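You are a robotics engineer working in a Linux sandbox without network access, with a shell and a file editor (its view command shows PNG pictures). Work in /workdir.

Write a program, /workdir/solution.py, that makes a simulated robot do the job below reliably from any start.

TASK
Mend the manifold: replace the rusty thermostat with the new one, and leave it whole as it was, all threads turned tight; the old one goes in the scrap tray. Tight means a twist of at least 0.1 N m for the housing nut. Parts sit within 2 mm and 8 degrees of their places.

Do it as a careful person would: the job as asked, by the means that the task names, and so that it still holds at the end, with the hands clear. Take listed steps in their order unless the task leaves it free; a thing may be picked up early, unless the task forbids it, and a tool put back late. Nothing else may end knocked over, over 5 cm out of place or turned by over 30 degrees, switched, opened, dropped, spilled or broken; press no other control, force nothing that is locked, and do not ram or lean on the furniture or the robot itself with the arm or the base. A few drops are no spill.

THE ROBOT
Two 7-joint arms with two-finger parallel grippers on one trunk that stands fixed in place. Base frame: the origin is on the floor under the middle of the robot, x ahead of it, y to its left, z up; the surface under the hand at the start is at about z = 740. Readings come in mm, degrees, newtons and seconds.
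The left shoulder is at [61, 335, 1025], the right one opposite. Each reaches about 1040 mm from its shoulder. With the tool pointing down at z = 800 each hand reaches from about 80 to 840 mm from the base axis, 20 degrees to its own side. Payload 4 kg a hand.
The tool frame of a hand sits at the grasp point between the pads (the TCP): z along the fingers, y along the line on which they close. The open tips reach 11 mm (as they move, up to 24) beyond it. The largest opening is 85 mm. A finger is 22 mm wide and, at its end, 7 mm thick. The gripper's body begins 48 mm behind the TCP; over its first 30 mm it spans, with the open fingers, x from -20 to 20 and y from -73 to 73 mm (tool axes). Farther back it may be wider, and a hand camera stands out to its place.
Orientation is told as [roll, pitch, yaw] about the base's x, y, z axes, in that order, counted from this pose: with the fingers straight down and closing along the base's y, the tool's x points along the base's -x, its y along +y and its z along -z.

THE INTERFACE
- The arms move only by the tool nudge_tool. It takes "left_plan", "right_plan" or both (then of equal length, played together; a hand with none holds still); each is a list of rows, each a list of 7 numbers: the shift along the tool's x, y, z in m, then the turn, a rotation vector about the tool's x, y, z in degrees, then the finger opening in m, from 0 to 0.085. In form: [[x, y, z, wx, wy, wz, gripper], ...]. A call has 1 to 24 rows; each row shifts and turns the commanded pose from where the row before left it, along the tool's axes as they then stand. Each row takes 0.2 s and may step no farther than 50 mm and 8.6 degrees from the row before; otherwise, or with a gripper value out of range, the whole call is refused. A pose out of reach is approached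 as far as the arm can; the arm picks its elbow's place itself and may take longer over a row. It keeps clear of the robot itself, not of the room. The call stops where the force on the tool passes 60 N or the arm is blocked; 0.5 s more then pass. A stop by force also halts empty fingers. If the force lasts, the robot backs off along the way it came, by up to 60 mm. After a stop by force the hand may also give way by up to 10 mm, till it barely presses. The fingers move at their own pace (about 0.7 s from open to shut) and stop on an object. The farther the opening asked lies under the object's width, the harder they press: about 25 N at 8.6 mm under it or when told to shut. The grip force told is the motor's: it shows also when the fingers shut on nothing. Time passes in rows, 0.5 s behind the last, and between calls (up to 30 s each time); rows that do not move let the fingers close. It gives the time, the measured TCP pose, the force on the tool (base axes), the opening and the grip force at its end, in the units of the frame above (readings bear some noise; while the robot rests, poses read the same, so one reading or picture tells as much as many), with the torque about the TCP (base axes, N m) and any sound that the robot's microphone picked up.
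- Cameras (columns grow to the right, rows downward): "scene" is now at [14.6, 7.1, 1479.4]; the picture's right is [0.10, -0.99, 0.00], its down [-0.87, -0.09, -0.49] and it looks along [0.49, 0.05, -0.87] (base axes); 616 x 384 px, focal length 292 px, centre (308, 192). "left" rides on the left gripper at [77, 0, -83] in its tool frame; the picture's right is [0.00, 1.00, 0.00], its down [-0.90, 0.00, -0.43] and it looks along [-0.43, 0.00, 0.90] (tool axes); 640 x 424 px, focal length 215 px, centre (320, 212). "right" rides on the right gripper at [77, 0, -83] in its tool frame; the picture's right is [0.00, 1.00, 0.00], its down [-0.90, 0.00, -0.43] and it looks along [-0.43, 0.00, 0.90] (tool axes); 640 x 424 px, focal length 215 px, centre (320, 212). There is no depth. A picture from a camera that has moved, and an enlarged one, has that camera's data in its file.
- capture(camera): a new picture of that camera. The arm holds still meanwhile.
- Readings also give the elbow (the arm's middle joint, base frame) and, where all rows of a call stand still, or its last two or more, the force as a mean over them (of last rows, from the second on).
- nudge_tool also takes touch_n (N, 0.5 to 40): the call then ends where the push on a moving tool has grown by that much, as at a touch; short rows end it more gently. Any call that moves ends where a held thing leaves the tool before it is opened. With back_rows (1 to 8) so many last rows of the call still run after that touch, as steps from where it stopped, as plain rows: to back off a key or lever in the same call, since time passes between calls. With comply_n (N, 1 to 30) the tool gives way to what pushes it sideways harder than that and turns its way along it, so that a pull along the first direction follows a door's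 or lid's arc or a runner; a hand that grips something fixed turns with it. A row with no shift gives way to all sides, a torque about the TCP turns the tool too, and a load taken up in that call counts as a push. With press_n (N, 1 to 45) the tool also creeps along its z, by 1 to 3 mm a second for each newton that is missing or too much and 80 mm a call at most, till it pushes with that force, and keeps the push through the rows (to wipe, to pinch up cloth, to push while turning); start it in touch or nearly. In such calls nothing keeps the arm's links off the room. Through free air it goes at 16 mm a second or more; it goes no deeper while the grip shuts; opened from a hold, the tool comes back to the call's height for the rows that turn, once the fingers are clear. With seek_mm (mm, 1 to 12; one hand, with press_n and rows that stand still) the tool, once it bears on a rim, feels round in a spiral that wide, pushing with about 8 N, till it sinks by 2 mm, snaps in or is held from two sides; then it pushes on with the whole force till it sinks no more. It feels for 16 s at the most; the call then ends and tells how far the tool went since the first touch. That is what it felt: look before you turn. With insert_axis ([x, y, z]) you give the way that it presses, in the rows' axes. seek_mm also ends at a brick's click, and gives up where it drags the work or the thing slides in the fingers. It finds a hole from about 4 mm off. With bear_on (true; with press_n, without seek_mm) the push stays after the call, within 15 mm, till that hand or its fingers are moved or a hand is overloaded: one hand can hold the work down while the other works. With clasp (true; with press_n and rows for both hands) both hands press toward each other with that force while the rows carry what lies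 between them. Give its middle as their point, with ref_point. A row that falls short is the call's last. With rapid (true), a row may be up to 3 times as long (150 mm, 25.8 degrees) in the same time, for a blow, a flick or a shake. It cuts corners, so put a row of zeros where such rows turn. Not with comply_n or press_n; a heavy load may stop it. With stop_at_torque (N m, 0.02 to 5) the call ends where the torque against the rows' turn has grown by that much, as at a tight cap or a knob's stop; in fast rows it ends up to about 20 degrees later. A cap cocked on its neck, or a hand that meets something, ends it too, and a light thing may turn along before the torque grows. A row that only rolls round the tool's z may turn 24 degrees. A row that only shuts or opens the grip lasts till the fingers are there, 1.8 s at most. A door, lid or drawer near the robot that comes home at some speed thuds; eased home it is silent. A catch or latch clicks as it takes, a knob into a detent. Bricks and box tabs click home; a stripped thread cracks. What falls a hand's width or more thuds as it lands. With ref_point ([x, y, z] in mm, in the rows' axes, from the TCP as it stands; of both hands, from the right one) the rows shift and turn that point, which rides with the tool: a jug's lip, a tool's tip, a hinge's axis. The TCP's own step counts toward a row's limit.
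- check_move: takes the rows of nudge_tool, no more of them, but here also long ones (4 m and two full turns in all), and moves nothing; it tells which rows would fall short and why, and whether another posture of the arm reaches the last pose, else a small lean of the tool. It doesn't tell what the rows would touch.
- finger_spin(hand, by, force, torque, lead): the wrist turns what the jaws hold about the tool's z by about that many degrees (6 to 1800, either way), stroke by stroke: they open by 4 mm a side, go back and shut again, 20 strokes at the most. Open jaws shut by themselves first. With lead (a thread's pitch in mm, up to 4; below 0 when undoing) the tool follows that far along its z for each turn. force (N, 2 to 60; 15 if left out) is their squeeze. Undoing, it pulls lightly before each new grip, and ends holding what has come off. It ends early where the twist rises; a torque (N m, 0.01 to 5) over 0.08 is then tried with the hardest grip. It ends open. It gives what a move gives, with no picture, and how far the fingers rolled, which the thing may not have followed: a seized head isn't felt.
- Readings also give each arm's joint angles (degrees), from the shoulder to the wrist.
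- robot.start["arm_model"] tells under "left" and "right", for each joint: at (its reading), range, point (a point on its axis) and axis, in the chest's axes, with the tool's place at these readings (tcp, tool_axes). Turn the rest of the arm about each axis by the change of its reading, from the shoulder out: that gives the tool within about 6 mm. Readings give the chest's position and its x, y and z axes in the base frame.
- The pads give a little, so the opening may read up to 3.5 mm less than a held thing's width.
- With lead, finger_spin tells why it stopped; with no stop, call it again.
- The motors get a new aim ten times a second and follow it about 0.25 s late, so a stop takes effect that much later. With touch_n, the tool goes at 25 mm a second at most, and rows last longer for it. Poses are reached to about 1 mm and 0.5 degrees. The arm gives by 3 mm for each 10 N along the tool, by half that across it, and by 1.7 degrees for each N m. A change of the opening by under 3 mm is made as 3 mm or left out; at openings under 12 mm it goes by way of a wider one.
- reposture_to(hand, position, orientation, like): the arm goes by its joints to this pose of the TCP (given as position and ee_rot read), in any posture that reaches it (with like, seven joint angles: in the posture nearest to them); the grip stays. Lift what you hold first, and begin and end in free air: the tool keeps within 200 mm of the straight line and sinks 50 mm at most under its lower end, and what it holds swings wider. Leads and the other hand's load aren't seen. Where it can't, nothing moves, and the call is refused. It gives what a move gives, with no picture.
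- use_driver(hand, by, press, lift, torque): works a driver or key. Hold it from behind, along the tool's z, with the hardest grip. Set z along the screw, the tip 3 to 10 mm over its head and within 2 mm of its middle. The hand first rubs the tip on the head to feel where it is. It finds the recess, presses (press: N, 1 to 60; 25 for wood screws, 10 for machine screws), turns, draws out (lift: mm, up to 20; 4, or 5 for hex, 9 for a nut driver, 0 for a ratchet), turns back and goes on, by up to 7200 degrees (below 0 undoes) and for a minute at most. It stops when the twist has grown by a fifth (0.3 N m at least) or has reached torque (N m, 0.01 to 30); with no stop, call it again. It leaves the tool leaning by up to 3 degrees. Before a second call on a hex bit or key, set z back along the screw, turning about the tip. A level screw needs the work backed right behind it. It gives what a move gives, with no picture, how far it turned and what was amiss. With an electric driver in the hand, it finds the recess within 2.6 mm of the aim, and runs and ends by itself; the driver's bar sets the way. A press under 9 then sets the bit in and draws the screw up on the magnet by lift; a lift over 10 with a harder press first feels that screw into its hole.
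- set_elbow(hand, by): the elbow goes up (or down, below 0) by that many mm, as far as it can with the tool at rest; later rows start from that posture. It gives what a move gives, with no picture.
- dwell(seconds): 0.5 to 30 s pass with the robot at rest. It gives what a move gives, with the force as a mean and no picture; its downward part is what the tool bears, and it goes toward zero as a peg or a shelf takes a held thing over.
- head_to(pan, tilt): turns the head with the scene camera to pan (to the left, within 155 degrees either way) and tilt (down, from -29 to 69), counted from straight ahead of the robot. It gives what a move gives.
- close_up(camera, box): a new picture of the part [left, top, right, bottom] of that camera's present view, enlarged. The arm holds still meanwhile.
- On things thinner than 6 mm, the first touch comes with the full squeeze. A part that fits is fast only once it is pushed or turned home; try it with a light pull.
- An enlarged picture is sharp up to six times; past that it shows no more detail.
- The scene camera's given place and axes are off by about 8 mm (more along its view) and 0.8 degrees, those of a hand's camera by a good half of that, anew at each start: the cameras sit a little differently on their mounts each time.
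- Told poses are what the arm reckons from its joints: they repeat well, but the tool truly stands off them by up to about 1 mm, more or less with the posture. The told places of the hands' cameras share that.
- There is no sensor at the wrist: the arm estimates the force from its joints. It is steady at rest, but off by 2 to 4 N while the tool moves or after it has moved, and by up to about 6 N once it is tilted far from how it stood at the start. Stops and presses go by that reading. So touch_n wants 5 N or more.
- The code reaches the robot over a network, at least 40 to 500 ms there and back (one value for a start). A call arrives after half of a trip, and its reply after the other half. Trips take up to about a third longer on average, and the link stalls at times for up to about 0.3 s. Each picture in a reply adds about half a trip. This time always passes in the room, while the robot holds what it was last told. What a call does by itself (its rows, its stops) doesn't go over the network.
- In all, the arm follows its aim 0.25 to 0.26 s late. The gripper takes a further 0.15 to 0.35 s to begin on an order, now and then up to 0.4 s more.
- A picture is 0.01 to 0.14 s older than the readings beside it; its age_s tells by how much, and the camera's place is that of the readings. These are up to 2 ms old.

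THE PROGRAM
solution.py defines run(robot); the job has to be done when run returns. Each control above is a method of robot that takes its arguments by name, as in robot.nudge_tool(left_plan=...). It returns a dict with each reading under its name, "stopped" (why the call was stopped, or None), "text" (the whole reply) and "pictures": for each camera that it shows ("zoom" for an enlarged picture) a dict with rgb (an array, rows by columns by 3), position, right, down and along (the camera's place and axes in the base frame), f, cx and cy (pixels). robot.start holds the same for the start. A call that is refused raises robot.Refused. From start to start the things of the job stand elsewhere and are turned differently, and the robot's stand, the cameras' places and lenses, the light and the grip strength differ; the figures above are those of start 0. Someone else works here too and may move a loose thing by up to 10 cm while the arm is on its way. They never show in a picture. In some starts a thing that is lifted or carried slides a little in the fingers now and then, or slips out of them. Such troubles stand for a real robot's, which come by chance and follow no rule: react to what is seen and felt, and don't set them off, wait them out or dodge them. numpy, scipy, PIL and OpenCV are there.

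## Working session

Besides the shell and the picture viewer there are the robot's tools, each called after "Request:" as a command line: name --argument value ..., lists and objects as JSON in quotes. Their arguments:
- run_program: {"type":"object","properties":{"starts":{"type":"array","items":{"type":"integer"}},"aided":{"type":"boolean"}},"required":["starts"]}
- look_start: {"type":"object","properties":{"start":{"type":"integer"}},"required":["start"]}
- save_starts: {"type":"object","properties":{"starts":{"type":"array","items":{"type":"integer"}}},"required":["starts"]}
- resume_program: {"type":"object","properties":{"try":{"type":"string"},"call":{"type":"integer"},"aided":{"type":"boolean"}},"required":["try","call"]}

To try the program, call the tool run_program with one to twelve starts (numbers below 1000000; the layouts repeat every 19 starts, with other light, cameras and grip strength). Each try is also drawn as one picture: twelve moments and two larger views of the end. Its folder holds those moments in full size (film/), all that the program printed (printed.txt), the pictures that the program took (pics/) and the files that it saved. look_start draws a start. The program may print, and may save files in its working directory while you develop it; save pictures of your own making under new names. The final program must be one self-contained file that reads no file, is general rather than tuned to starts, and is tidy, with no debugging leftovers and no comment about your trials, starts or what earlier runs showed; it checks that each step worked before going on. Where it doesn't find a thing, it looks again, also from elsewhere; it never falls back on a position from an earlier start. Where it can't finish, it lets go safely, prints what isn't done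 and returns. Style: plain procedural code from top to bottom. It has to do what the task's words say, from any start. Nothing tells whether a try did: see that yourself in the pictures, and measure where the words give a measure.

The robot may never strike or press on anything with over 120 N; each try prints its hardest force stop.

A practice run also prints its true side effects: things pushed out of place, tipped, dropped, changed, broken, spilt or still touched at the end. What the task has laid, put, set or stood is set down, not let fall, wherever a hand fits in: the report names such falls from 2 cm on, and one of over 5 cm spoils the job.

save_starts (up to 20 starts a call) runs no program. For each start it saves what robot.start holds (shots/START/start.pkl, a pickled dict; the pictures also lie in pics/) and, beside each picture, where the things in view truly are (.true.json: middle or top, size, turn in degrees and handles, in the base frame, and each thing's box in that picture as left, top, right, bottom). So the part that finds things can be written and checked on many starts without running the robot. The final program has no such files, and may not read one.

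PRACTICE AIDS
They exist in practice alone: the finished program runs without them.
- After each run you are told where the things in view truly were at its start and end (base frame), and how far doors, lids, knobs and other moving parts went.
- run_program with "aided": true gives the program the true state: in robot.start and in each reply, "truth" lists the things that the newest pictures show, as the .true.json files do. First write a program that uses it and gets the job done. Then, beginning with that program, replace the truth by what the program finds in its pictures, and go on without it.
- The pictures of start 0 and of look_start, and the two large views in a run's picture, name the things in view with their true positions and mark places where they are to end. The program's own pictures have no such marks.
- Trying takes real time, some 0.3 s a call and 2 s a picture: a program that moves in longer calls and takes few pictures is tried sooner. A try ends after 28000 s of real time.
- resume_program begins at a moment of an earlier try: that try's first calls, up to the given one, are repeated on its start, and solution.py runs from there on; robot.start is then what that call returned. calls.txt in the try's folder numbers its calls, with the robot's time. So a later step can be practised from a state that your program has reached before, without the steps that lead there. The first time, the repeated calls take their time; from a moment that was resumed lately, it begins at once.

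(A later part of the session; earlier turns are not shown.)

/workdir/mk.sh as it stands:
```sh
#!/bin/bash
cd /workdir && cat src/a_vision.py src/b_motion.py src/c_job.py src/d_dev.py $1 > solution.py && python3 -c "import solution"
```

```bash
cd /workdir && sed -n 341,670p src/c_job.py
```

```text
    place, views = stud_at(x) + UP * (LUG + 6), []
    yaw = easy_yaw(hand, place)
    outward = bearing(place - seat[0]) + 180
    for by in sorted((-90, -45, 0, 45, 90), key=lambda by: abs(wrap(outward + by - yaw)))[:2]:
        hover(hand, place, outward + by)
        views.append(look(hand, place, 28))
    score, pose = search(NUT_SHAPE, views, place + np.outer(np.linspace(-8, 8, 11), UP), 2)
    log(hand, "nut on stud", fit=(score, pose), part=NUTS[x])  #DEV
    return pose if score > 0.55 else None


def stroke_middle(hand, seat, place):
    """The yaw round which the jaws can turn a nut by 30 degrees either way without meeting the housing."""
    yaws = bearing(seat[1][:, 0]) + np.array([0, 180])
    return yaws[by_ease(hand, [downward(place, yaw) for yaw in yaws])[0]]


def grip_nut(hand, nut, middle, way):
    """Shut the jaws on the flats of a nut on its stud, with room for a stroke this way (1 undoes). Gives their place and yaw."""
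    yaw = middle + way * (wrap(way * (bearing(nut[1][:, 0]) - middle) + 6, 60) - 6)
    tool = downward(nut[0] + UP * (NUT["grip"] - min(rise_of(nut), 0)), yaw)
    fly(hand, raised(tool, 58), 20)
    if move(hand, tool, step=5, touch=10):
        raise Trouble("the jaws met something over the nut")
    move(hand, 0)
    check_nut_grip(hand)
    return tool[0], yaw


def check_nut_grip(hand):
    if not NUT["widths"][0] < width(hand) < NUT["widths"][1]:
        raise Trouble("the jaws lost the nut's flats")


def yields(hand, yaw):
    """Pull lightly on the nut while turning it to this yaw. Tells whether it is free of its stud."""
    before = tool_pose(hand)[0][2]
    move(hand, downward(at_height(STATE["aim"][hand][0], before + 3.6), yaw))
    log(hand, "pull", tool_pose(hand)[0][2] - before)  #DEV
    return tool_pose(hand)[0][2] - before > 1.7


def unscrew(hand, seat, part, nut):
    """Turn a nut off its stud and keep it in the jaws."""
    middle = stroke_middle(hand, seat, nut[0])
    place, _ = grip_nut(hand, nut, middle, 1)
    for rise in np.arange(min(max(rise_of(nut), 0), THREAD), THREAD + 2.5, PITCH / 6):
        stroke = [downward(place, middle + 30)]
        if rise > THREAD - 1.5:
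            if yields(hand, middle + 30):
                hold(hand, part, (tool_pose(hand)[0] - UP * (NUT["grip"] - 1.8), spin(middle + 30)))
                return move(hand, raised(STATE["aim"][hand], 15), step=4)
            stroke = []
        place = place + UP * PITCH / 6
        back = downward(place, middle - 30)
        move(hand, *stroke, 20, back, *(onto_flange(back) if rise > THREAD - 1.5 else [0]))
        log(hand, "regrip", tool_pose(hand)[0][2] - place[2]) if rise > THREAD - 1.5 else 0  #DEV
        check_nut_grip(hand)
    raise Trouble(f"the {part['name']} does not come off")


def start_nut(hand, seat, x):
    """Set the held nut on its stud and turn it till a pull shows that its thread has caught."""
    stud = stud_at(x)
    middle = stroke_middle(hand, seat, stud)
    rotation = upright(spin(middle + 30) @ FINGERS_DOWN @ STATE["load"][hand]["pose"][1])
    for doubt in (0, 0, -1.5, 1.5, -3):
        goal, view = bring_over(hand, stud + UP * (LUG + THREAD), [rotation], 24)
        score, (tip, _) = best_first(refine(STUD_SHAPE, [view], (stud, seat[1]), [shift, shift, 0], 0) for shift in (0.5, 2))[0]
        log(hand, "stud", score, tip - stud)  #DEV
        if score < 0.3:
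            break
        place = at_height(tip, goal[0][2]) + unit(view["at"] - tip) * [doubt, doubt, 0] * 2
        lower(hand, (place, rotation), 2)
        nut = load_pose(hand)[0]
        move(hand, compose((nut, spin(-60)), compose((-nut, np.eye(3)), STATE["aim"][hand])), step=1)
        seated, before = STATE["aim"][hand], tool_pose(hand)[0][2]
        move(hand, raised(seated, 4.5))
        log(hand, "tug", tool_pose(hand)[0][2] - before)  #DEV
        if tool_pose(hand)[0][2] - before < 1.2:
            move(hand, seated)
            return let_go(hand, 20, 58)
        move(hand, raised(seated, 25), step=6)
    raise Trouble("the nut has not caught its thread")


def run_down(hand, seat, nut):
    """Screw a nut down, stroke by stroke, till it begins to lever the shut jaws apart."""
    middle = stroke_middle(hand, seat, nut[0])
    place, yaw = grip_nut(hand, nut, middle, -1)
    flats = min(width(hand), 13.0)
    while place[2] > SEAT_Z + LUG + NUT["grip"] - 1.2 and width(hand) < flats + 0.8:
        new_grip = []
        if yaw < middle - 28:
            yaw = middle + 30
            new_grip = [20, downward(place, yaw), 0]
        by = min(30, yaw - middle + 30)
        yaw, place = yaw - by, place - UP * PITCH * by / 360
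        move(hand, *new_grip, downward(place, yaw))
        check_nut_grip(hand)
    log(hand, "down", place[2] - NUT["grip"])  #DEV
    let_go(hand, 19, 58)


def is_tight(hand, seat, nut):
    """Twist a nut till it levers the jaws apart, which takes their squeeze times the length of a flat. Tells whether it bore that."""
    middle = stroke_middle(hand, seat, nut[0])
    place, yaw = grip_nut(hand, nut, middle, -1)
    flats, twist = min(width(hand), 13.0), 0.0
    trace = [(0, width(hand), STATE["reading"][hand + "_moment"][2])]  #DEV
    for by in range(4, 32, 4):
        move(hand, downward(place, yaw - by))
        trace.append((by, width(hand), STATE["reading"][hand + "_moment"][2]))  #DEV
        if width(hand) > flats + 1.0:
            twist = STATE["reading"][hand + "_grip_force"] * 0.0075
            break
    move(hand, 19)  #DEV
    log(hand, "twist", twist, trace, STATE["reading"][hand + "_moment"][2])  #DEV
    let_go(hand, 19, 58)
    return twist > 0.1


# ---------------------------------------------------------------- the steps
# Each step looks at how things stand, takes the work further, and tells whether it has found it done.

def calibrate(hand):
    """Learn how this hand's camera sits on it, from the housing on the manifold."""
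    for place in likely_places(hand, is_dark_green, TABLE + 25, 70, STATE["near"].get("manifold")):
        yaw, place = easy_yaw(hand, place), at_height(place, SEAT_Z)
        hover(hand, place, yaw, CLEAR + 60)
        pictures = [close_up(hand, place + UP * 30, 100)]
        view = view_of(pictures[0])
        score, pose = search(HOUSING_SHAPE, [view], along_sight(view, place, SEAT_Z + np.array([-8, 0, 8])), 50, lean=1)
        log(hand, "first", fit=(score, pose))  #DEV
        if score < HOUSING["fit"]:
            continue
        place = STATE["near"]["manifold"] = at_height(pose[0], SEAT_Z)
        for by, shift in ((-80, 0), (0, spin(yaw)[:, 1] * 45), (80, 0)):
            hover(hand, place + shift, yaw + by)
            pictures.append(close_up(hand, place + UP * 30, 70))
            STATE["table"].append(wide_view(hand))
        error, pose = mount_error(pictures, np.zeros(6), (place, upright(pose[1])))
        scores = [match(HOUSING_SHAPE, [view_of(picture, error)], pose[0][None], pose[1][None], 0.3)[0] for picture in pictures]
        log(hand, "calibrated", error, np.array(scores), fit=(min(scores), pose), part=HOUSING)  #DEV
        STATE["error"][hand], STATE["seat"] = error, pose
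        return min(scores) > HOUSING["fit"]
    raise Trouble("the manifold is nowhere to be seen")


def set_aside(hand, part):
    if not STATE["load"][hand]:
        pose = locate(hand, part)
        if tilt_of(pose[1][:, 2]) < 10 and pose[0][2] < TABLE + 6:
            return True
        fetch(hand, part, pose)
    park(hand)
    return False


def take_off_nut(hand, x):
    part = NUTS[x]
    if not STATE["load"][hand] and apart(STATE["near"].get(part["name"], stud_at(x)), stud_at(x)) < 20:
        seat = find_seat(hand)
        nut = nut_on_stud(hand, seat, x)
        if nut is not None:
            unscrew(hand, seat, part, nut)
        elif part["name"] not in STATE["near"]:
            raise Trouble(f"the {part['name']} is not to be seen on its stud")
    return set_aside(hand, part)


def take_off_housing(hand):
    if not STATE["load"][hand] and HOUSING["name"] not in STATE["near"]:
        fetch(hand, HOUSING, find_seat(hand))
    return set_aside(hand, HOUSING)


def scrap_rusty(hand):
    if RUSTY["name"] not in STATE["near"]:
        STATE["near"][RUSTY["name"]] = find_seat(hand)[0]
    tray = find_tray(hand)
    if not STATE["load"][hand]:
        pose = locate(hand, RUSTY)
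        if apart(pose[0], tray) < 45 and pose[0][2] < TABLE + 38 and RUSTY["name"] not in STATE["dropped"]:
            return True
        fetch(hand, RUSTY, pose)
    set_down(hand, at_height(tray, TABLE + 4), twins(np.eye(3), 30), RUSTY["opening"])
    return False


def put_on_seat(hand, part, depth, entry):
    """Fit the new thermostat into its recess, or the housing over its studs."""
    if not STATE["load"][hand]:
        pose, seat = locate(hand, part), STATE["seat"]
        askew = abs(wrap(bearing(pose[1][:, 0]) - bearing(seat[1][:, 0]), 180))
        log(hand, "sits", pose[0] - seat[0] + UP * depth, askew)  #DEV
        home = apart(pose[0], seat[0]) < 2 and pose[0][2] < SEAT_Z - depth + 1.5 and tilt_of(pose[1][:, 2]) < 2 and askew < 4
        if home and part["name"] not in STATE["dropped"]:
            return True
        fetch(hand, part, pose)
    seat = find_seat(hand)
    goal, _ = bring_over(hand, seat[0] - UP * depth, [seat[1]] if part is HOUSING else twins(seat[1], 180), entry + 22)
    if abs(lower(hand, goal, entry)) > 2:
        lift_off(hand, f"the {part['name']} has not gone home")
    let_go(hand, part["opening"])
    return False


def put_on_nut(hand, x):
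    if not STATE["load"][hand]:
        seat = find_seat(hand)
        nut = nut_on_stud(hand, seat, x)
        if nut is not None:
            if rise_of(nut) < 1.2:
                return True
            run_down(hand, seat, nut)
            return False
        fetch(hand, NUTS[x], locate(hand, NUTS[x]))
    else:
        find_seat(hand)
    start_nut(hand, STATE["seat"], x)
    return False


def tighten_nut(hand, x):
    seat = find_seat(hand)
    nut = nut_on_stud(hand, seat, x)
    if nut is None:
        raise Trouble(f"the {NUTS[x]['name']} is not on its stud")
    return is_tight(hand, seat, nut) and rise_of(nut) < 1.2


STEPS = [
    ("get the left hand's bearings", "left", calibrate, ()),
    ("get the right hand's bearings", "right", calibrate, ()),
    ("take off the first nut", "right", take_off_nut, (STUDS[0],)),
    ("take off the second nut", "right", take_off_nut, (STUDS[1],)),
    ("take off the housing", "right", take_off_housing, ()),
    ("put the rusty thermostat in the scrap tray", "right", scrap_rusty, ()),
    ("fit the new thermostat", "left", put_on_seat, (NEW, 3, 3)),
    ("put the housing back", "right", put_on_seat, (HOUSING, 0, 20)),
    ("put the first nut back", "right", put_on_nut, (STUDS[0],)),
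    ("put the second nut back", "right", put_on_nut, (STUDS[1],)),
    ("tighten the first nut", "right", tighten_nut, (STUDS[0],)),
    ("tighten the second nut", "right", tighten_nut, (STUDS[1],)),
    ("see that the rusty thermostat is still in the tray", "right", scrap_rusty, ()),
]


# ---------------------------------------------------------------- the job

def begin(robot):
    """Take stock of the arms and of what the first pictures show."""
    STATE.update(robot=robot, reading=dict(robot.start), aim={}, jaws={}, load={}, error={}, lens={}, near={},
                 dropped=set(), misses=0)
    pictures = robot.start["pictures"]
    views = STATE["table"] = [view_of(pictures["scene"])]
    for hand in SIDE:
        place, rotation = STATE["aim"][hand] = tool_pose(hand)
        STATE["jaws"][hand], STATE["load"][hand], STATE["error"][hand] = 85, None, np.zeros(6)
        view = hand_view(hand, pictures[hand])
        STATE["lens"][hand] = dict(view, at=(view["at"] - place) @ rotation, axes=rotation.T @ view["axes"])
        views.append(view)
    for name, colour, height, radius in (("manifold", is_dark_green, 25, 70), ("tray", is_red, 10, 55), (NEW["name"], is_steel, 30, 22)):
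        STATE["near"].update({name: place for place in patches(views, colour, TABLE + height, radius, 1)})
    spare = STATE["near"].get(NEW["name"])
    cups = [] if spare is None else [cup for cup in patches(views, is_brown, TABLE + 35, 14) if apart(cup, spare) < 130]
    STATE["taken"] = [(cup, 80) for cup in cups]


def back_off(hand):
    """After trouble: free the fingers of whatever they don't carry and rise; an arm at the end of its reach starts afresh."""
    if not STATE["load"][hand] and STATE["jaws"][hand] == 0:
        move(hand, min(width(hand) + 7, 85))
    cramped, (place, rotation) = STATE.pop("cramped", False), STATE["aim"][hand]
    try:
        move(hand, (at_height(place, max(place[2], TABLE + 360 if cramped else CLEAR)), rotation), step=15)
    except Trouble:
        cramped = STATE.pop("cramped", False)
    if cramped:
        STATE["misses"] += 1
        unwind(hand)


def work(hand, step, arguments):
    """Repeat a step till it finds its work done."""
    troubled = False
    for _ in range(10):
        try:
            if troubled:
                back_off(hand)
            if hand != STATE.get("working"):
                for each in SIDE:
                    go_home(each)
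                STATE["working"] = hand
            if step(hand, *arguments):
                return True
            troubled = False
        except Trouble as trouble:
            print("Trouble:", trouble)
            log(hand, "TROUBLE", str(trouble))  #DEV
            troubled = True
    return False


def withdraw(hand):
    """Set down what the hand still holds and take it out of the way."""
    if STATE["load"][hand]:
        park(hand)
    go_home(hand)
    return True


def run(robot):
    begin(robot)
    for number, (what, hand, step, arguments) in enumerate(STEPS):
        log(hand, "STEP", what)  #DEV
        if not work(hand, step, arguments):
            print("Not done:", "; ".join(left[0] for left in STEPS[number:]))
            break
    else:
        print("Done: the new thermostat is in, both nuts are tight and the rusty one is in the scrap tray.")
    work(STATE.get("working", "right"), withdraw, ())
```

```bash
cd /workdir && ./mk.sh && cp -r src src_v3 && tail -c 300 solution.py && echo && grep -n "drop\|DROP\|TROUBLE\|grasp\|last look" runs/022_start16/log.txt | cut -c1-220 | tail -50
```

```text
    robot.start["pictures"] = {c: robot.capture(camera=c)["pictures"][c] for c in ("scene", "left", "right")}
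    robot.start.update({k: v for k, v in robot.dwell(seconds=0.5).items() if k != "pictures"})
    begin(robot)
    for hand, e in errors.items():
        STATE["error"][hand] = np.array(e)

20: 227.1 r DROP 0 90 227.59 925  | w 12.9 g 31.7 J [71, 62, 95, 90, -62, 95, -25]
25: 242.0 r last look 1 score 0.95 at [486.73 -87.38 740.58] tilt 0.0 yaw 134.5 | off [-0.27  0.62  1.08] tilt 0 dyaw -0 | w 24.3 g 0.0 J [54, 45, 40, 97, -35, 52, 15]
26: 248.1 r grasp False [-0.13 -0.52 -2.28]  | w 12.9 g 32.4 J [52, 49, 36, 98, -38, 46, 17]
27: 253.6 r DROP 1 45 191.55 925  | w 12.9 g 31.9 J [70, 35, 63, 101, -34, 66, -42]
32: 269.5 r last look 1 score 0.97 at [ 434.49 -115.86  754.88] tilt 0.0 yaw 133.9 | off [-0.51  0.14  1.38] tilt 0 dyaw -0 | w 24.3 g 0.0 J [62, 41, 50, 108, -40, 51, -39]
33: 275.3 r grasp False [ 0.71  0.26 -0.98]  | w 12.9 g 31.4 J [60, 46, 46, 110, -46, 46, -34]
34: 279.3 r DROP 2 30 232.15 925  | w 12.9 g 32.0 J [71, 33, 58, 100, -31, 64, -49]
40: 294.8 r last look -1.02 score 0.93 at [425.62 -86.61 776.37] tilt 0.0 yaw 122.1 | off [-0.38  0.39  0.87] tilt 0 dyaw 0 | w 24.3 g 0.0 J [32, 32, -2, 103, 2, 45, -5]
41: 300.9 r grasp False [ 0.38  0.01 -2.07]  | w 14.8 g 31.2 J [32, 37, -2, 105, 2, 38, -5]
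48: 328.4 r last look 1 score 0.96 at [ 468.17 -158.71  740.04] tilt 0.0 yaw 122.2 | off [-0.83  0.29  0.54] tilt 0 dyaw 0 | w 24.7 g 0.1 J [-12, 51, -57, 104, 52, 56, 55]
49: 334.4 r grasp False [ 0.13  0.11 -1.74]  | w 12.9 g 32.2 J [-9, 55, -52, 106, 57, 50, 51]
50: 339.1 r DROP 3 20 104.72 925  | w 12.9 g 31.5 J [-10, 39, -70, 105, 40, 67, 61]
57: 379.6 r last look -8.53 score 0.88 at [ 359.13 -142.78  748.53] tilt 102.8 yaw 123.4 | off [-0.35  0.28 -0.68] tilt 103 dyaw 0 | w 24.3 g 0.1 J [-10, 45, -61, 122, 56, 48, 34]
58: 383.6 r grasp True [ 0.07 -0.31 10.58]  | w 24.3 g 0.5 J [-7, 48, -56, 124, 63, 44, 28]
59: 385.4 r TROUBLE the jaws missed the first nut  | w 24.3 g 0.1 J [-11, 44, -63, 121, 54, 50, 35]
63: 404.4 r last look -8.97 score 0.90 at [ 359.28 -141.94  748.15] tilt 102.9 yaw 123.0 | off [-0.21  1.12 -1.08] tilt 103 dyaw -0 | w 24.3 g 0.0 J [55, 30, 33, 124, -30, 33, -60]
64: 408.2 r grasp True [ 0.81 -0.03 10.96]  | w 23.9 g 0.1 J [51, 35, 28, 126, -36, 27, -56]
65: 410.1 r TROUBLE the jaws missed the first nut  | w 24.3 g 0.0 J [56, 29, 34, 124, -29, 35, -62]
69: 428.5 r last look -7.93 score 0.92 at [ 359.26 -142.33  748.55] tilt 102.1 yaw 123.6 | off [-0.22  0.69 -0.6 ] tilt 103 dyaw 1 | w 24.3 g 0.1 J [73, 40, 61, 125, -51, 46, -54]
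70: 432.2 r grasp True [ 0.78 -0.14 10.67]  | w 24.3 g 0.6 J [68, 43, 54, 126, -58, 41, -48]
71: 434.0 r TROUBLE the jaws missed the first nut  | w 24.3 g 0.1 J [73, 38, 61, 125, -48, 46, -55]
76: 452.8 r last look -8.97 score 0.87 at [ 359.33 -142.73  748.24] tilt 102.9 yaw 123.3 | off [-0.16  0.34 -0.99] tilt 103 dyaw 0 | w 24.3 g 0.0 J [25, 28, -8, 123, 8, 29, 81]
77: 456.6 r grasp True [ 0.55  0.29 10.77]  | w 24.3 g 0.5 J [26, 33, -7, 125, 10, 22, 79]
78: 458.4 r TROUBLE the jaws missed the first nut  | w 24.3 g 0.0 J [24, 27, -10, 123, 8, 31, 80]
82: 477.9 r last look -8.87 score 0.90 at [ 359.26 -142.37  749.03] tilt 102.8 yaw 123.5 | off [-0.23  0.68 -0.19] tilt 103 dyaw 0 | w 24.3 g 0.1 J [69, 36, 53, 125, -46, 41, -43]
83: 481.7 r grasp True [ 0.73  0.22 10.08]  | w 24.3 g 0.4 J [64, 40, 47, 126, -53, 36, -38]
84: 483.5 r TROUBLE the jaws missed the first nut  | w 24.3 g 0.0 J [69, 35, 54, 124, -43, 42, -46]
88: 501.8 r last look -8.12 score 0.90 at [ 359.2  -142.31  748.48] tilt 102.1 yaw 123.8 | off [-0.26  0.69 -0.66] tilt 103 dyaw 1 | w 24.3 g 0.2 J [74, 40, 62, 125, -52, 46, -52]
89: 505.7 r grasp True [ 0.32  0.26 10.64]  | w 23.9 g 0.1 J [69, 44, 56, 127, -59, 42, -46]
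90: 507.7 r TROUBLE the jaws missed the first nut  | w 24.3 g 0.0 J [74, 39, 63, 125, -49, 47, -54]
94: 526.0 r last look -8.37 score 0.87 at [ 359.38 -142.64  748.78] tilt 102.9 yaw 123.1 | off [-0.12  0.44 -0.45] tilt 103 dyaw 0 | w 24.3 g 0.1 J [26, 28, -7, 123, 7, 29, 82]
95: 530.0 r grasp True [ 0.08 -0.72 10.24]  | w 23.9 g 0.1 J [26, 33, -6, 125, 8, 22, 80]
96: 531.8 r TROUBLE the jaws missed the first nut  | w 24.3 g 0.0 J [25, 27, -8, 123, 7, 31, 82]
100: 551.4 r last look -8.31 score 0.92 at [ 359.53 -142.45  748.83] tilt 103.0 yaw 123.1 | off [ 0.06  0.6  -0.4 ] tilt 103 dyaw 0 | w 24.3 g 0.1 J [68, 36, 52, 125, -45, 40, -45]
101: 555.1 r grasp True [ 0.26  0.38 10.18]  | w 23.9 g 0.0 J [63, 39, 45, 126, -52, 35, -39]
102: 557.0 r TROUBLE the jaws missed the first nut  | w 24.3 g 0.1 J [68, 34, 53, 124, -42, 42, -47]
106: 575.5 r last look -8.5 score 0.91 at [ 359.02 -142.48  748.74] tilt 102.1 yaw 123.9 | off [-0.44  0.53 -0.41] tilt 103 dyaw 1 | w 24.3 g 0.0 J [73, 40, 61, 125, -51, 46, -53]
107: 579.3 r grasp True [ 0.93  0.2  10.47]  | w 24.3 g 0.2 J [68, 43, 54, 126, -58, 41, -47]
108: 581.1 r TROUBLE the jaws missed the first nut  | w 24.3 g 0.2 J [73, 38, 61, 125, -48, 46, -55]
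113: 599.3 r last look -8.87 score 0.86 at [ 359.4  -142.9   748.35] tilt 102.9 yaw 123.4 | off [-0.07  0.15 -0.88] tilt 103 dyaw 0 | w 24.3 g 0.0 J [25, 28, -8, 123, 8, 29, 81]
114: 603.1 r grasp True [-0.31 -0.66 10.78]  | w 23.9 g 0.0 J [26, 33, -7, 125, 10, 23, 80]
115: 605.0 r TROUBLE the jaws missed the first nut  | w 24.3 g 0.1 J [24, 27, -9, 123, 8, 31, 81]
```

Request:
run_program --starts '[0,1,3,7,9,11,12,15,16,18]' --aided true

```text
start 0: the program ran to its end; ended at 1343 s after 660 calls; force stops 0; side effects: none; picture: runs/023_start0/film.png
truly, at the start (base frame, mm): water manifold middle [436.0, -94.0, 785.0], turned -57.0 degrees; thermostat middle [384.0, 294.0, 762.0], turned -149.0 degrees; thermostat housing middle [442.0, -90.0, 845.0], turned -57.0 degrees; housing nut middle [416.0, -51.0, 827.0], turned -57.0 degrees; housing nut middle [468.0, -129.0, 827.0], turned -57.0 degrees; scrap tray top [461.0, -308.0, 744.0], turned -92.0 degrees; spare part board middle [462.0, 241.0, 760.0], turned -56.0 degrees; thermostat leaflet middle [699.0, -4.0, 873.0], turned -80.0 degrees; scrap tray middle [461.0, -308.0, 754.0], turned -92.0 degrees
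truly, at the end (base frame, mm): water manifold middle [436.0, -94.0, 785.0], turned -56.0 degrees; thermostat housing middle [442.0, -91.0, 845.0], turned -56.0 degrees; housing nut middle [416.0, -51.0, 827.0], turned -14.0 degrees; housing nut middle [468.0, -129.0, 827.0], turned -15.0 degrees; rusty thermostat middle [462.0, -307.0, 768.0], turned -90.0 degrees; scrap tray top [461.0, -308.0, 744.0], turned -92.0 degrees; scrap tray middle [461.0, -308.0, 754.0], turned -92.0 degrees; red plug middle [487.0, 567.0, 748.0], turned 0.0 degrees; spare part board middle [462.0, 241.0, 760.0], turned -56.0 degrees; red plug middle [522.0, 602.0, 748.0], turned 0.0 degrees; red plug middle [557.0, 572.0, 748.0], turned 0.0 degrees; red plug middle [592.0, 607.0, 748.0], turned 0.0 degrees; orange t-shirt middle [438.0, -720.0, 751.0], its own corners (two of the hem, then the upper outer ends) [[596.0, -674.0, 748.0], [596.0, -766.0, 750.0], [493.0, -820.0, 750.0], [493.0, -619.0, 750.0]], the middle of its top edge [621.0, -719.0, 742.0], 29% lying open; black plug middle [627.0, 617.0, 748.0], turned 0.0 degrees
Done: the new thermostat is in, both nuts are tight and the rusty one is in the scrap tray.

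start 1: the program ran to its end; ended at 1197 s after 619 calls; force stops 0; side effects: none; picture: runs/023_start1/film.png
truly, at the start (base frame, mm): water manifold middle [597.0, 12.0, 785.0], turned -82.0 degrees; thermostat middle [575.0, 295.0, 773.0], turned -162.0 degrees; thermostat housing middle [605.0, 13.0, 845.0], turned -82.0 degrees; housing nut middle [598.0, 60.0, 827.0], turned -82.0 degrees; housing nut middle [611.0, -33.0, 827.0], turned -82.0 degrees; scrap tray top [543.0, -306.0, 744.0], turned -99.0 degrees; scrap tray middle [543.0, -306.0, 754.0], turned -99.0 degrees; spare part board middle [519.0, 277.0, 760.0], turned -108.0 degrees
truly, at the end (base frame, mm): water manifold middle [597.0, 12.0, 785.0], turned -82.0 degrees; thermostat housing middle [605.0, 12.0, 845.0], turned -82.0 degrees; housing nut middle [597.0, 59.0, 827.0], turned -40.0 degrees; housing nut middle [611.0, -34.0, 827.0], turned -37.0 degrees; rusty thermostat middle [543.0, -304.0, 768.0], turned -120.0 degrees; scrap tray top [543.0, -306.0, 744.0], turned -99.0 degrees; scrap tray middle [543.0, -306.0, 754.0], turned -99.0 degrees; spare part board middle [519.0, 277.0, 760.0], turned -108.0 degrees; red plug middle [587.0, 567.0, 748.0], turned 0.0 degrees; red plug middle [622.0, 602.0, 748.0], turned 0.0 degrees; red plug middle [657.0, 572.0, 748.0], turned 0.0 degrees
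Trouble: the second nut slipped out of the fingers
Trouble: the first nut slipped out of the fingers
Done: the new thermostat is in, both nuts are tight and the rusty one is in the scrap tray.

start 3: the program ran to its end; ended at 767 s after 374 calls; force stops 0; side effects: thermostat worn was dropped, not set down; picture: runs/023_start3/film.png
truly, at the start (base frame, mm): water manifold middle [368.0, -96.0, 785.0], turned -92.0 degrees; thermostat middle [391.0, 247.0, 774.0], turned -122.0 degrees; thermostat housing middle [375.0, -96.0, 845.0], turned -92.0 degrees; housing nut middle [377.0, -49.0, 827.0], turned -92.0 degrees; housing nut middle [374.0, -143.0, 827.0], turned -92.0 degrees; scrap tray top [410.0, -349.0, 744.0], turned -99.0 degrees; thermostat leaflet middle [631.0, -64.0, 873.0], turned -80.0 degrees; scrap tray middle [410.0, -349.0, 754.0], turned -99.0 degrees; spare part board middle [365.0, 280.0, 760.0], turned -84.0 degrees
truly, at the end (base frame, mm): water manifold middle [367.0, -96.0, 785.0], turned -92.0 degrees; thermostat middle [391.0, 247.0, 774.0], turned -122.0 degrees; thermostat housing middle [277.0, 54.0, 773.0], turned -92.0 degrees; housing nut middle [370.0, 64.0, 745.0], turned -33.0 degrees; housing nut middle [352.0, -235.0, 745.0], turned -33.0 degrees; rusty thermostat middle [453.0, -249.0, 761.0], turned 137.0 degrees; scrap tray top [399.0, -339.0, 744.0], turned -97.0 degrees; scrap tray middle [399.0, -339.0, 754.0], turned -97.0 degrees; red plug middle [437.0, 567.0, 748.0], turned 0.0 degrees; spare part board middle [365.0, 280.0, 760.0], turned -84.0 degrees; red plug middle [507.0, 572.0, 748.0], turned 0.0 degrees; red plug middle [472.0, 602.0, 748.0], turned 0.0 degrees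; red plug middle [542.0, 607.0, 748.0], turned 0.0 degrees; black plug middle [577.0, 617.0, 748.0], turned 0.0 degrees; orange t-shirt middle [388.0, -720.0, 751.0], its own corners (two of the hem, then the upper outer ends) [[546.0, -674.0, 748.0], [546.0, -766.0, 750.0], [443.0, -820.0, 750.0], [443.0, -619.0, 750.0]], the middle of its top edge [571.0, -719.0, 742.0], 29% lying open
Trouble: the rusty thermostat slipped out of the fingers
Trouble: the jaws missed the rusty thermostat
Trouble: the jaws missed the rusty thermostat
Trouble: the jaws missed the rusty thermostat
Trouble: the jaws missed the rusty thermostat
Trouble: the jaws missed the rusty thermostat
Trouble: the jaws missed the rusty thermostat
Trouble: the jaws missed the rusty thermostat
Trouble: the jaws missed the rusty thermostat
Trouble: the jaws missed the rusty thermostat
Not done: put the rusty thermostat in the scrap tray; fit the new thermostat; put the housing back; put the first nut back; put the second nut back; tighten the first nut; tighten the second nut; see that the rusty thermostat is still in the tray

start 7: the program ran to its end; ended at 1159 s after 620 calls; force stops 0; side effects: none; picture: runs/023_start7/film.png
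truly, at the start (base frame, mm): water manifold middle [491.0, 45.0, 785.0], turned -67.0 degrees; thermostat middle [513.0, 459.0, 777.0], turned -63.0 degrees; thermostat housing middle [498.0, 48.0, 845.0], turned -67.0 degrees; housing nut middle [480.0, 91.0, 827.0], turned -67.0 degrees; housing nut middle [516.0, 4.0, 827.0], turned -67.0 degrees; scrap tray top [469.0, -210.0, 744.0], turned -70.0 degrees; scrap tray middle [469.0, -210.0, 754.0], turned -70.0 degrees
truly, at the end (base frame, mm): water manifold middle [491.0, 45.0, 785.0], turned -67.0 degrees; thermostat housing middle [498.0, 48.0, 845.0], turned -67.0 degrees; housing nut middle [480.0, 91.0, 827.0], turned -62.0 degrees; housing nut middle [516.0, 4.0, 827.0], turned 27.0 degrees; rusty thermostat middle [469.0, -213.0, 768.0], turned -90.0 degrees; scrap tray top [469.0, -210.0, 744.0], turned -70.0 degrees; spare part board middle [513.0, 459.0, 760.0], turned -63.0 degrees; orange t-shirt middle [488.0, -570.0, 751.0], its own corners (two of the hem, then the upper outer ends) [[645.0, -524.0, 748.0], [645.0, -616.0, 750.0], [543.0, -670.0, 750.0], [543.0, -469.0, 750.0]], the middle of its top edge [671.0, -570.0, 742.0], 29% lying open; scrap tray middle [469.0, -210.0, 754.0], turned -70.0 degrees
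Done: the new thermostat is in, both nuts are tight and the rusty one is in the scrap tray.

start 9: the program ran to its end; ended at 1469 s after 637 calls; force stops 0; side effects: none; picture: runs/023_start9/film.png
truly, at the start (base frame, mm): water manifold middle [474.0, 12.0, 785.0], turned -86.0 degrees; thermostat middle [491.0, 391.0, 765.0], turned -28.0 degrees; thermostat housing middle [482.0, 13.0, 845.0], turned -86.0 degrees; housing nut middle [479.0, 59.0, 827.0], turned -86.0 degrees; housing nut middle [484.0, -34.0, 827.0], turned -86.0 degrees; scrap tray top [487.0, -195.0, 744.0], turned -76.0 degrees; spare part board middle [467.0, 330.0, 760.0], turned -125.0 degrees; scrap tray middle [487.0, -195.0, 754.0], turned -76.0 degrees; thermostat leaflet middle [727.0, 57.0, 873.0], turned -100.0 degrees
truly, at the end (base frame, mm): water manifold middle [474.0, 12.0, 785.0], turned -86.0 degrees; thermostat housing middle [481.0, 13.0, 845.0], turned -86.0 degrees; housing nut middle [479.0, 60.0, 827.0], turned -111.0 degrees; housing nut middle [485.0, -34.0, 827.0], turned -113.0 degrees; rusty thermostat middle [486.0, -195.0, 768.0], turned -90.0 degrees; scrap tray top [487.0, -195.0, 744.0], turned -76.0 degrees; spare part board middle [467.0, 330.0, 760.0], turned -125.0 degrees; orange t-shirt middle [438.0, -620.0, 751.0], its own corners (two of the hem, then the upper outer ends) [[596.0, -574.0, 748.0], [596.0, -666.0, 750.0], [493.0, -720.0, 750.0], [493.0, -519.0, 750.0]], the middle of its top edge [621.0, -619.0, 742.0], 29% lying open; red plug middle [487.0, 667.0, 748.0], turned 0.0 degrees; scrap tray middle [487.0, -195.0, 754.0], turned -76.0 degrees; red plug middle [557.0, 672.0, 748.0], turned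 0.0 degrees; red plug middle [522.0, 702.0, 748.0], turned 0.0 degrees
Done: the new thermostat is in, both nuts are tight and the rusty one is in the scrap tray.

start 11: the program ran to its end; ended at 1613 s after 830 calls; force stops 0; side effects: none; picture: runs/023_start11/film.png
truly, at the start (base frame, mm): water manifold middle [429.0, -15.0, 785.0], turned -37.0 degrees; thermostat middle [401.0, 359.0, 777.0], turned -98.0 degrees; thermostat housing middle [433.0, -9.0, 845.0], turned -37.0 degrees; housing nut middle [396.0, 20.0, 827.0], turned -37.0 degrees; housing nut middle [471.0, -37.0, 827.0], turned -37.0 degrees; rusty thermostat middle [433.0, -9.0, 805.0], turned -37.0 degrees; scrap tray top [413.0, -267.0, 744.0], turned -101.0 degrees; spare part board middle [401.0, 359.0, 760.0], turned -98.0 degrees; thermostat leaflet middle [705.0, 48.0, 873.0], turned -83.0 degrees; scrap tray middle [413.0, -267.0, 754.0], turned -101.0 degrees
truly, at the end (base frame, mm): water manifold middle [429.0, -15.0, 785.0], turned -37.0 degrees; thermostat middle [433.0, -9.0, 805.0], turned 143.0 degrees; thermostat housing middle [433.0, -8.0, 845.0], turned -37.0 degrees; housing nut middle [396.0, 20.0, 827.0], turned 68.0 degrees; housing nut middle [471.0, -37.0, 827.0], turned 66.0 degrees; rusty thermostat middle [412.0, -266.0, 768.0], turned -59.0 degrees; scrap tray top [413.0, -267.0, 744.0], turned -101.0 degrees; spare part board middle [409.0, 360.0, 760.0], turned -98.0 degrees; scrap tray middle [413.0, -267.0, 754.0], turned -101.0 degrees; orange t-shirt middle [438.0, -620.0, 751.0], its own corners (two of the hem, then the upper outer ends) [[595.0, -574.0, 748.0], [595.0, -666.0, 750.0], [493.0, -720.0,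 750.0], [493.0, -519.0, 750.0]], the middle of its top edge [621.0, -620.0, 742.0], 29% lying open; red plug middle [487.0, 667.0, 748.0], turned 0.0 degrees; red plug middle [557.0, 672.0, 748.0], turned 0.0 degrees; red plug middle [522.0, 702.0, 748.0], turned 0.0 degrees
Trouble: the new thermostat slipped out of the fingers
Trouble: the housing slipped out of the fingers
Done: the new thermostat is in, both nuts are tight and the rusty one is in the scrap tray.

start 12: the program ran to its end; ended at 1261 s after 597 calls; force stops 0; side effects: none; picture: runs/023_start12/film.png
truly, at the start (base frame, mm): water manifold middle [411.0, -57.0, 785.0], turned -51.0 degrees; thermostat middle [399.0, 322.0, 774.0], turned 13.0 degrees; thermostat housing middle [417.0, -52.0, 845.0], turned -51.0 degrees; housing nut middle [387.0, -16.0, 827.0], turned -51.0 degrees; housing nut middle [447.0, -89.0, 827.0], turned -51.0 degrees; rusty thermostat middle [417.0, -52.0, 805.0], turned -51.0 degrees; scrap tray top [402.0, -302.0, 744.0], turned -108.0 degrees; thermostat leaflet middle [650.0, -37.0, 873.0], turned -93.0 degrees; spare part board middle [394.0, 280.0, 760.0], turned -115.0 degrees; scrap tray middle [402.0, -302.0, 754.0], turned -108.0 degrees
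truly, at the end (base frame, mm): water manifold middle [411.0, -57.0, 785.0], turned -51.0 degrees; thermostat housing middle [418.0, -52.0, 845.0], turned -51.0 degrees; housing nut middle [387.0, -16.0, 827.0], turned -9.0 degrees; housing nut middle [447.0, -89.0, 827.0], turned -16.0 degrees; rusty thermostat middle [404.0, -300.0, 768.0], turned -60.0 degrees; scrap tray top [402.0, -302.0, 744.0], turned -108.0 degrees; scrap tray middle [402.0, -302.0, 754.0], turned -108.0 degrees; spare part board middle [394.0, 280.0, 760.0], turned -115.0 degrees; red plug middle [437.0, 617.0, 748.0], turned 0.0 degrees; red plug middle [507.0, 622.0, 748.0], turned 0.0 degrees; orange t-shirt middle [388.0, -670.0, 751.0], its own corners (two of the hem, then the upper outer ends) [[545.0, -624.0, 748.0], [545.0, -716.0, 750.0], [443.0, -770.0, 750.0], [443.0, -569.0, 750.0]], the middle of its top edge [571.0, -670.0, 742.0], 29% lying open; red plug middle [472.0, 652.0, 748.0], turned 0.0 degrees; red plug middle [542.0, 657.0, 748.0], turned 0.0 degrees; black plug middle [577.0, 667.0, 748.0], turned 0.0 degrees
Done: the new thermostat is in, both nuts are tight and the rusty one is in the scrap tray.

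start 15: the program ran to its end; ended at 1407 s after 638 calls; force stops 0; side effects: none; picture: runs/023_start15/film.png
truly, at the start (base frame, mm): water manifold middle [462.0, -41.0, 785.0], turned -141.0 degrees; thermostat middle [482.0, 327.0, 765.0], turned -104.0 degrees; thermostat housing middle [467.0, -47.0, 845.0], turned -141.0 degrees; housing nut middle [504.0, -18.0, 827.0], turned -141.0 degrees; housing nut middle [430.0, -77.0, 827.0], turned -141.0 degrees; scrap tray top [509.0, -277.0, 744.0], turned -85.0 degrees; scrap tray middle [509.0, -277.0, 754.0], turned -85.0 degrees
truly, at the end (base frame, mm): water manifold middle [462.0, -41.0, 785.0], turned -141.0 degrees; thermostat housing middle [467.0, -46.0, 845.0], turned -142.0 degrees; housing nut middle [504.0, -18.0, 827.0], turned 133.0 degrees; housing nut middle [430.0, -76.0, 827.0], turned 131.0 degrees; rusty thermostat middle [507.0, -276.0, 768.0], turned -150.0 degrees; scrap tray top [509.0, -277.0, 744.0], turned -85.0 degrees; spare part board middle [545.0, 341.0, 760.0], turned -84.0 degrees; scrap tray middle [509.0, -277.0, 754.0], turned -85.0 degrees; red plug middle [537.0, 617.0, 748.0], turned 0.0 degrees; orange t-shirt middle [488.0, -670.0, 751.0], its own corners (two of the hem, then the upper outer ends) [[645.0, -624.0, 748.0], [645.0, -716.0, 750.0], [543.0, -770.0, 750.0], [543.0, -569.0, 750.0]], the middle of its top edge [671.0, -670.0, 742.0], 29% lying open; red plug middle [572.0, 652.0, 748.0], turned 0.0 degrees; red plug middle [607.0, 622.0, 748.0], turned 0.0 degrees
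Done: the new thermostat is in, both nuts are tight and the rusty one is in the scrap tray.

start 16: the program ran to its end; ended at 1284 s after 594 calls; force stops 0; side effects: none; picture: runs/023_start16/film.png
truly, at the start (base frame, mm): water manifold middle [359.0, -62.0, 785.0], turned -46.0 degrees; thermostat middle [413.0, 297.0, 774.0], turned -35.0 degrees; thermostat housing middle [365.0, -56.0, 845.0], turned -46.0 degrees; housing nut middle [332.0, -23.0, 827.0], turned -46.0 degrees; housing nut middle [397.0, -90.0, 827.0], turned -46.0 degrees; rusty thermostat middle [365.0, -56.0, 805.0], turned -46.0 degrees; scrap tray top [386.0, -318.0, 744.0], turned -114.0 degrees; thermostat leaflet middle [637.0, 43.0, 873.0], turned -84.0 degrees; scrap tray middle [386.0, -318.0, 754.0], turned -114.0 degrees; spare part board middle [383.0, 332.0, 760.0], turned -109.0 degrees
truly, at the end (base frame, mm): water manifold middle [359.0, -62.0, 785.0], turned -46.0 degrees; thermostat housing middle [364.0, -57.0, 845.0], turned -46.0 degrees; housing nut middle [331.0, -23.0, 827.0], turned -2.0 degrees; housing nut middle [397.0, -90.0, 827.0], turned -7.0 degrees; rusty thermostat middle [388.0, -318.0, 768.0], turned -60.0 degrees; scrap tray top [386.0, -318.0, 744.0], turned -114.0 degrees; spare part board middle [383.0, 332.0, 760.0], turned -109.0 degrees; scrap tray middle [386.0, -318.0, 754.0], turned -114.0 degrees; red plug middle [437.0, 617.0, 748.0], turned 0.0 degrees; red plug middle [507.0, 622.0, 748.0], turned 0.0 degrees; orange t-shirt middle [388.0, -670.0, 751.0], its own corners (two of the hem, then the upper outer ends) [[545.0, -624.0, 748.0], [545.0, -716.0, 750.0], [443.0, -770.0, 750.0], [443.0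, -569.0, 750.0]], the middle of its top edge [571.0, -670.0, 742.0], 29% lying open; red plug middle [472.0, 652.0, 748.0], turned 0.0 degrees; red plug middle [542.0, 657.0, 748.0], turned 0.0 degrees; black plug middle [577.0, 667.0, 748.0], turned 0.0 degrees
Done: the new thermostat is in, both nuts are tight and the rusty one is in the scrap tray.

start 18: the program ran to its end; ended at 1329 s after 641 calls; force stops 0; side effects: none; picture: runs/023_start18/film.png
truly, at the start (base frame, mm): water manifold middle [467.0, -24.0, 785.0], turned -86.0 degrees; thermostat middle [484.0, 414.0, 765.0], turned -77.0 degrees; thermostat housing middle [475.0, -23.0, 845.0], turned -86.0 degrees; housing nut middle [472.0, 24.0, 827.0], turned -86.0 degrees; housing nut middle [478.0, -70.0, 827.0], turned -86.0 degrees; scrap tray top [456.0, -219.0, 744.0], turned -90.0 degrees; scrap tray middle [456.0, -219.0, 754.0], turned -90.0 degrees; spare part board middle [426.0, 386.0, 760.0], turned -72.0 degrees; thermostat leaflet middle [725.0, 38.0, 873.0], turned -105.0 degrees
truly, at the end (base frame, mm): water manifold middle [467.0, -24.0, 785.0], turned -86.0 degrees; thermostat housing middle [475.0, -23.0, 845.0], turned -86.0 degrees; housing nut middle [472.0, 24.0, 827.0], turned -43.0 degrees; housing nut middle [478.0, -70.0, 827.0], turned -43.0 degrees; rusty thermostat middle [455.0, -221.0, 768.0], turned -90.0 degrees; scrap tray top [456.0, -219.0, 744.0], turned -90.0 degrees; spare part board middle [426.0, 386.0, 760.0], turned -72.0 degrees; orange t-shirt middle [438.0, -620.0, 751.0], its own corners (two of the hem, then the upper outer ends) [[596.0, -574.0, 748.0], [596.0, -666.0, 750.0], [493.0, -720.0, 750.0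], [493.0, -519.0, 750.0]], the middle of its top edge [621.0, -619.0, 742.0], 29% lying open; scrap tray middle [456.0, -219.0, 754.0], turned -90.0 degrees; red plug middle [487.0, 667.0, 748.0], turned 0.0 degrees; red plug middle [557.0, 672.0, 748.0], turned 0.0 degrees; red plug middle [522.0, 702.0, 748.0], turned 0.0 degrees
Done: the new thermostat is in, both nuts are tight and the rusty one is in the scrap tray.
```

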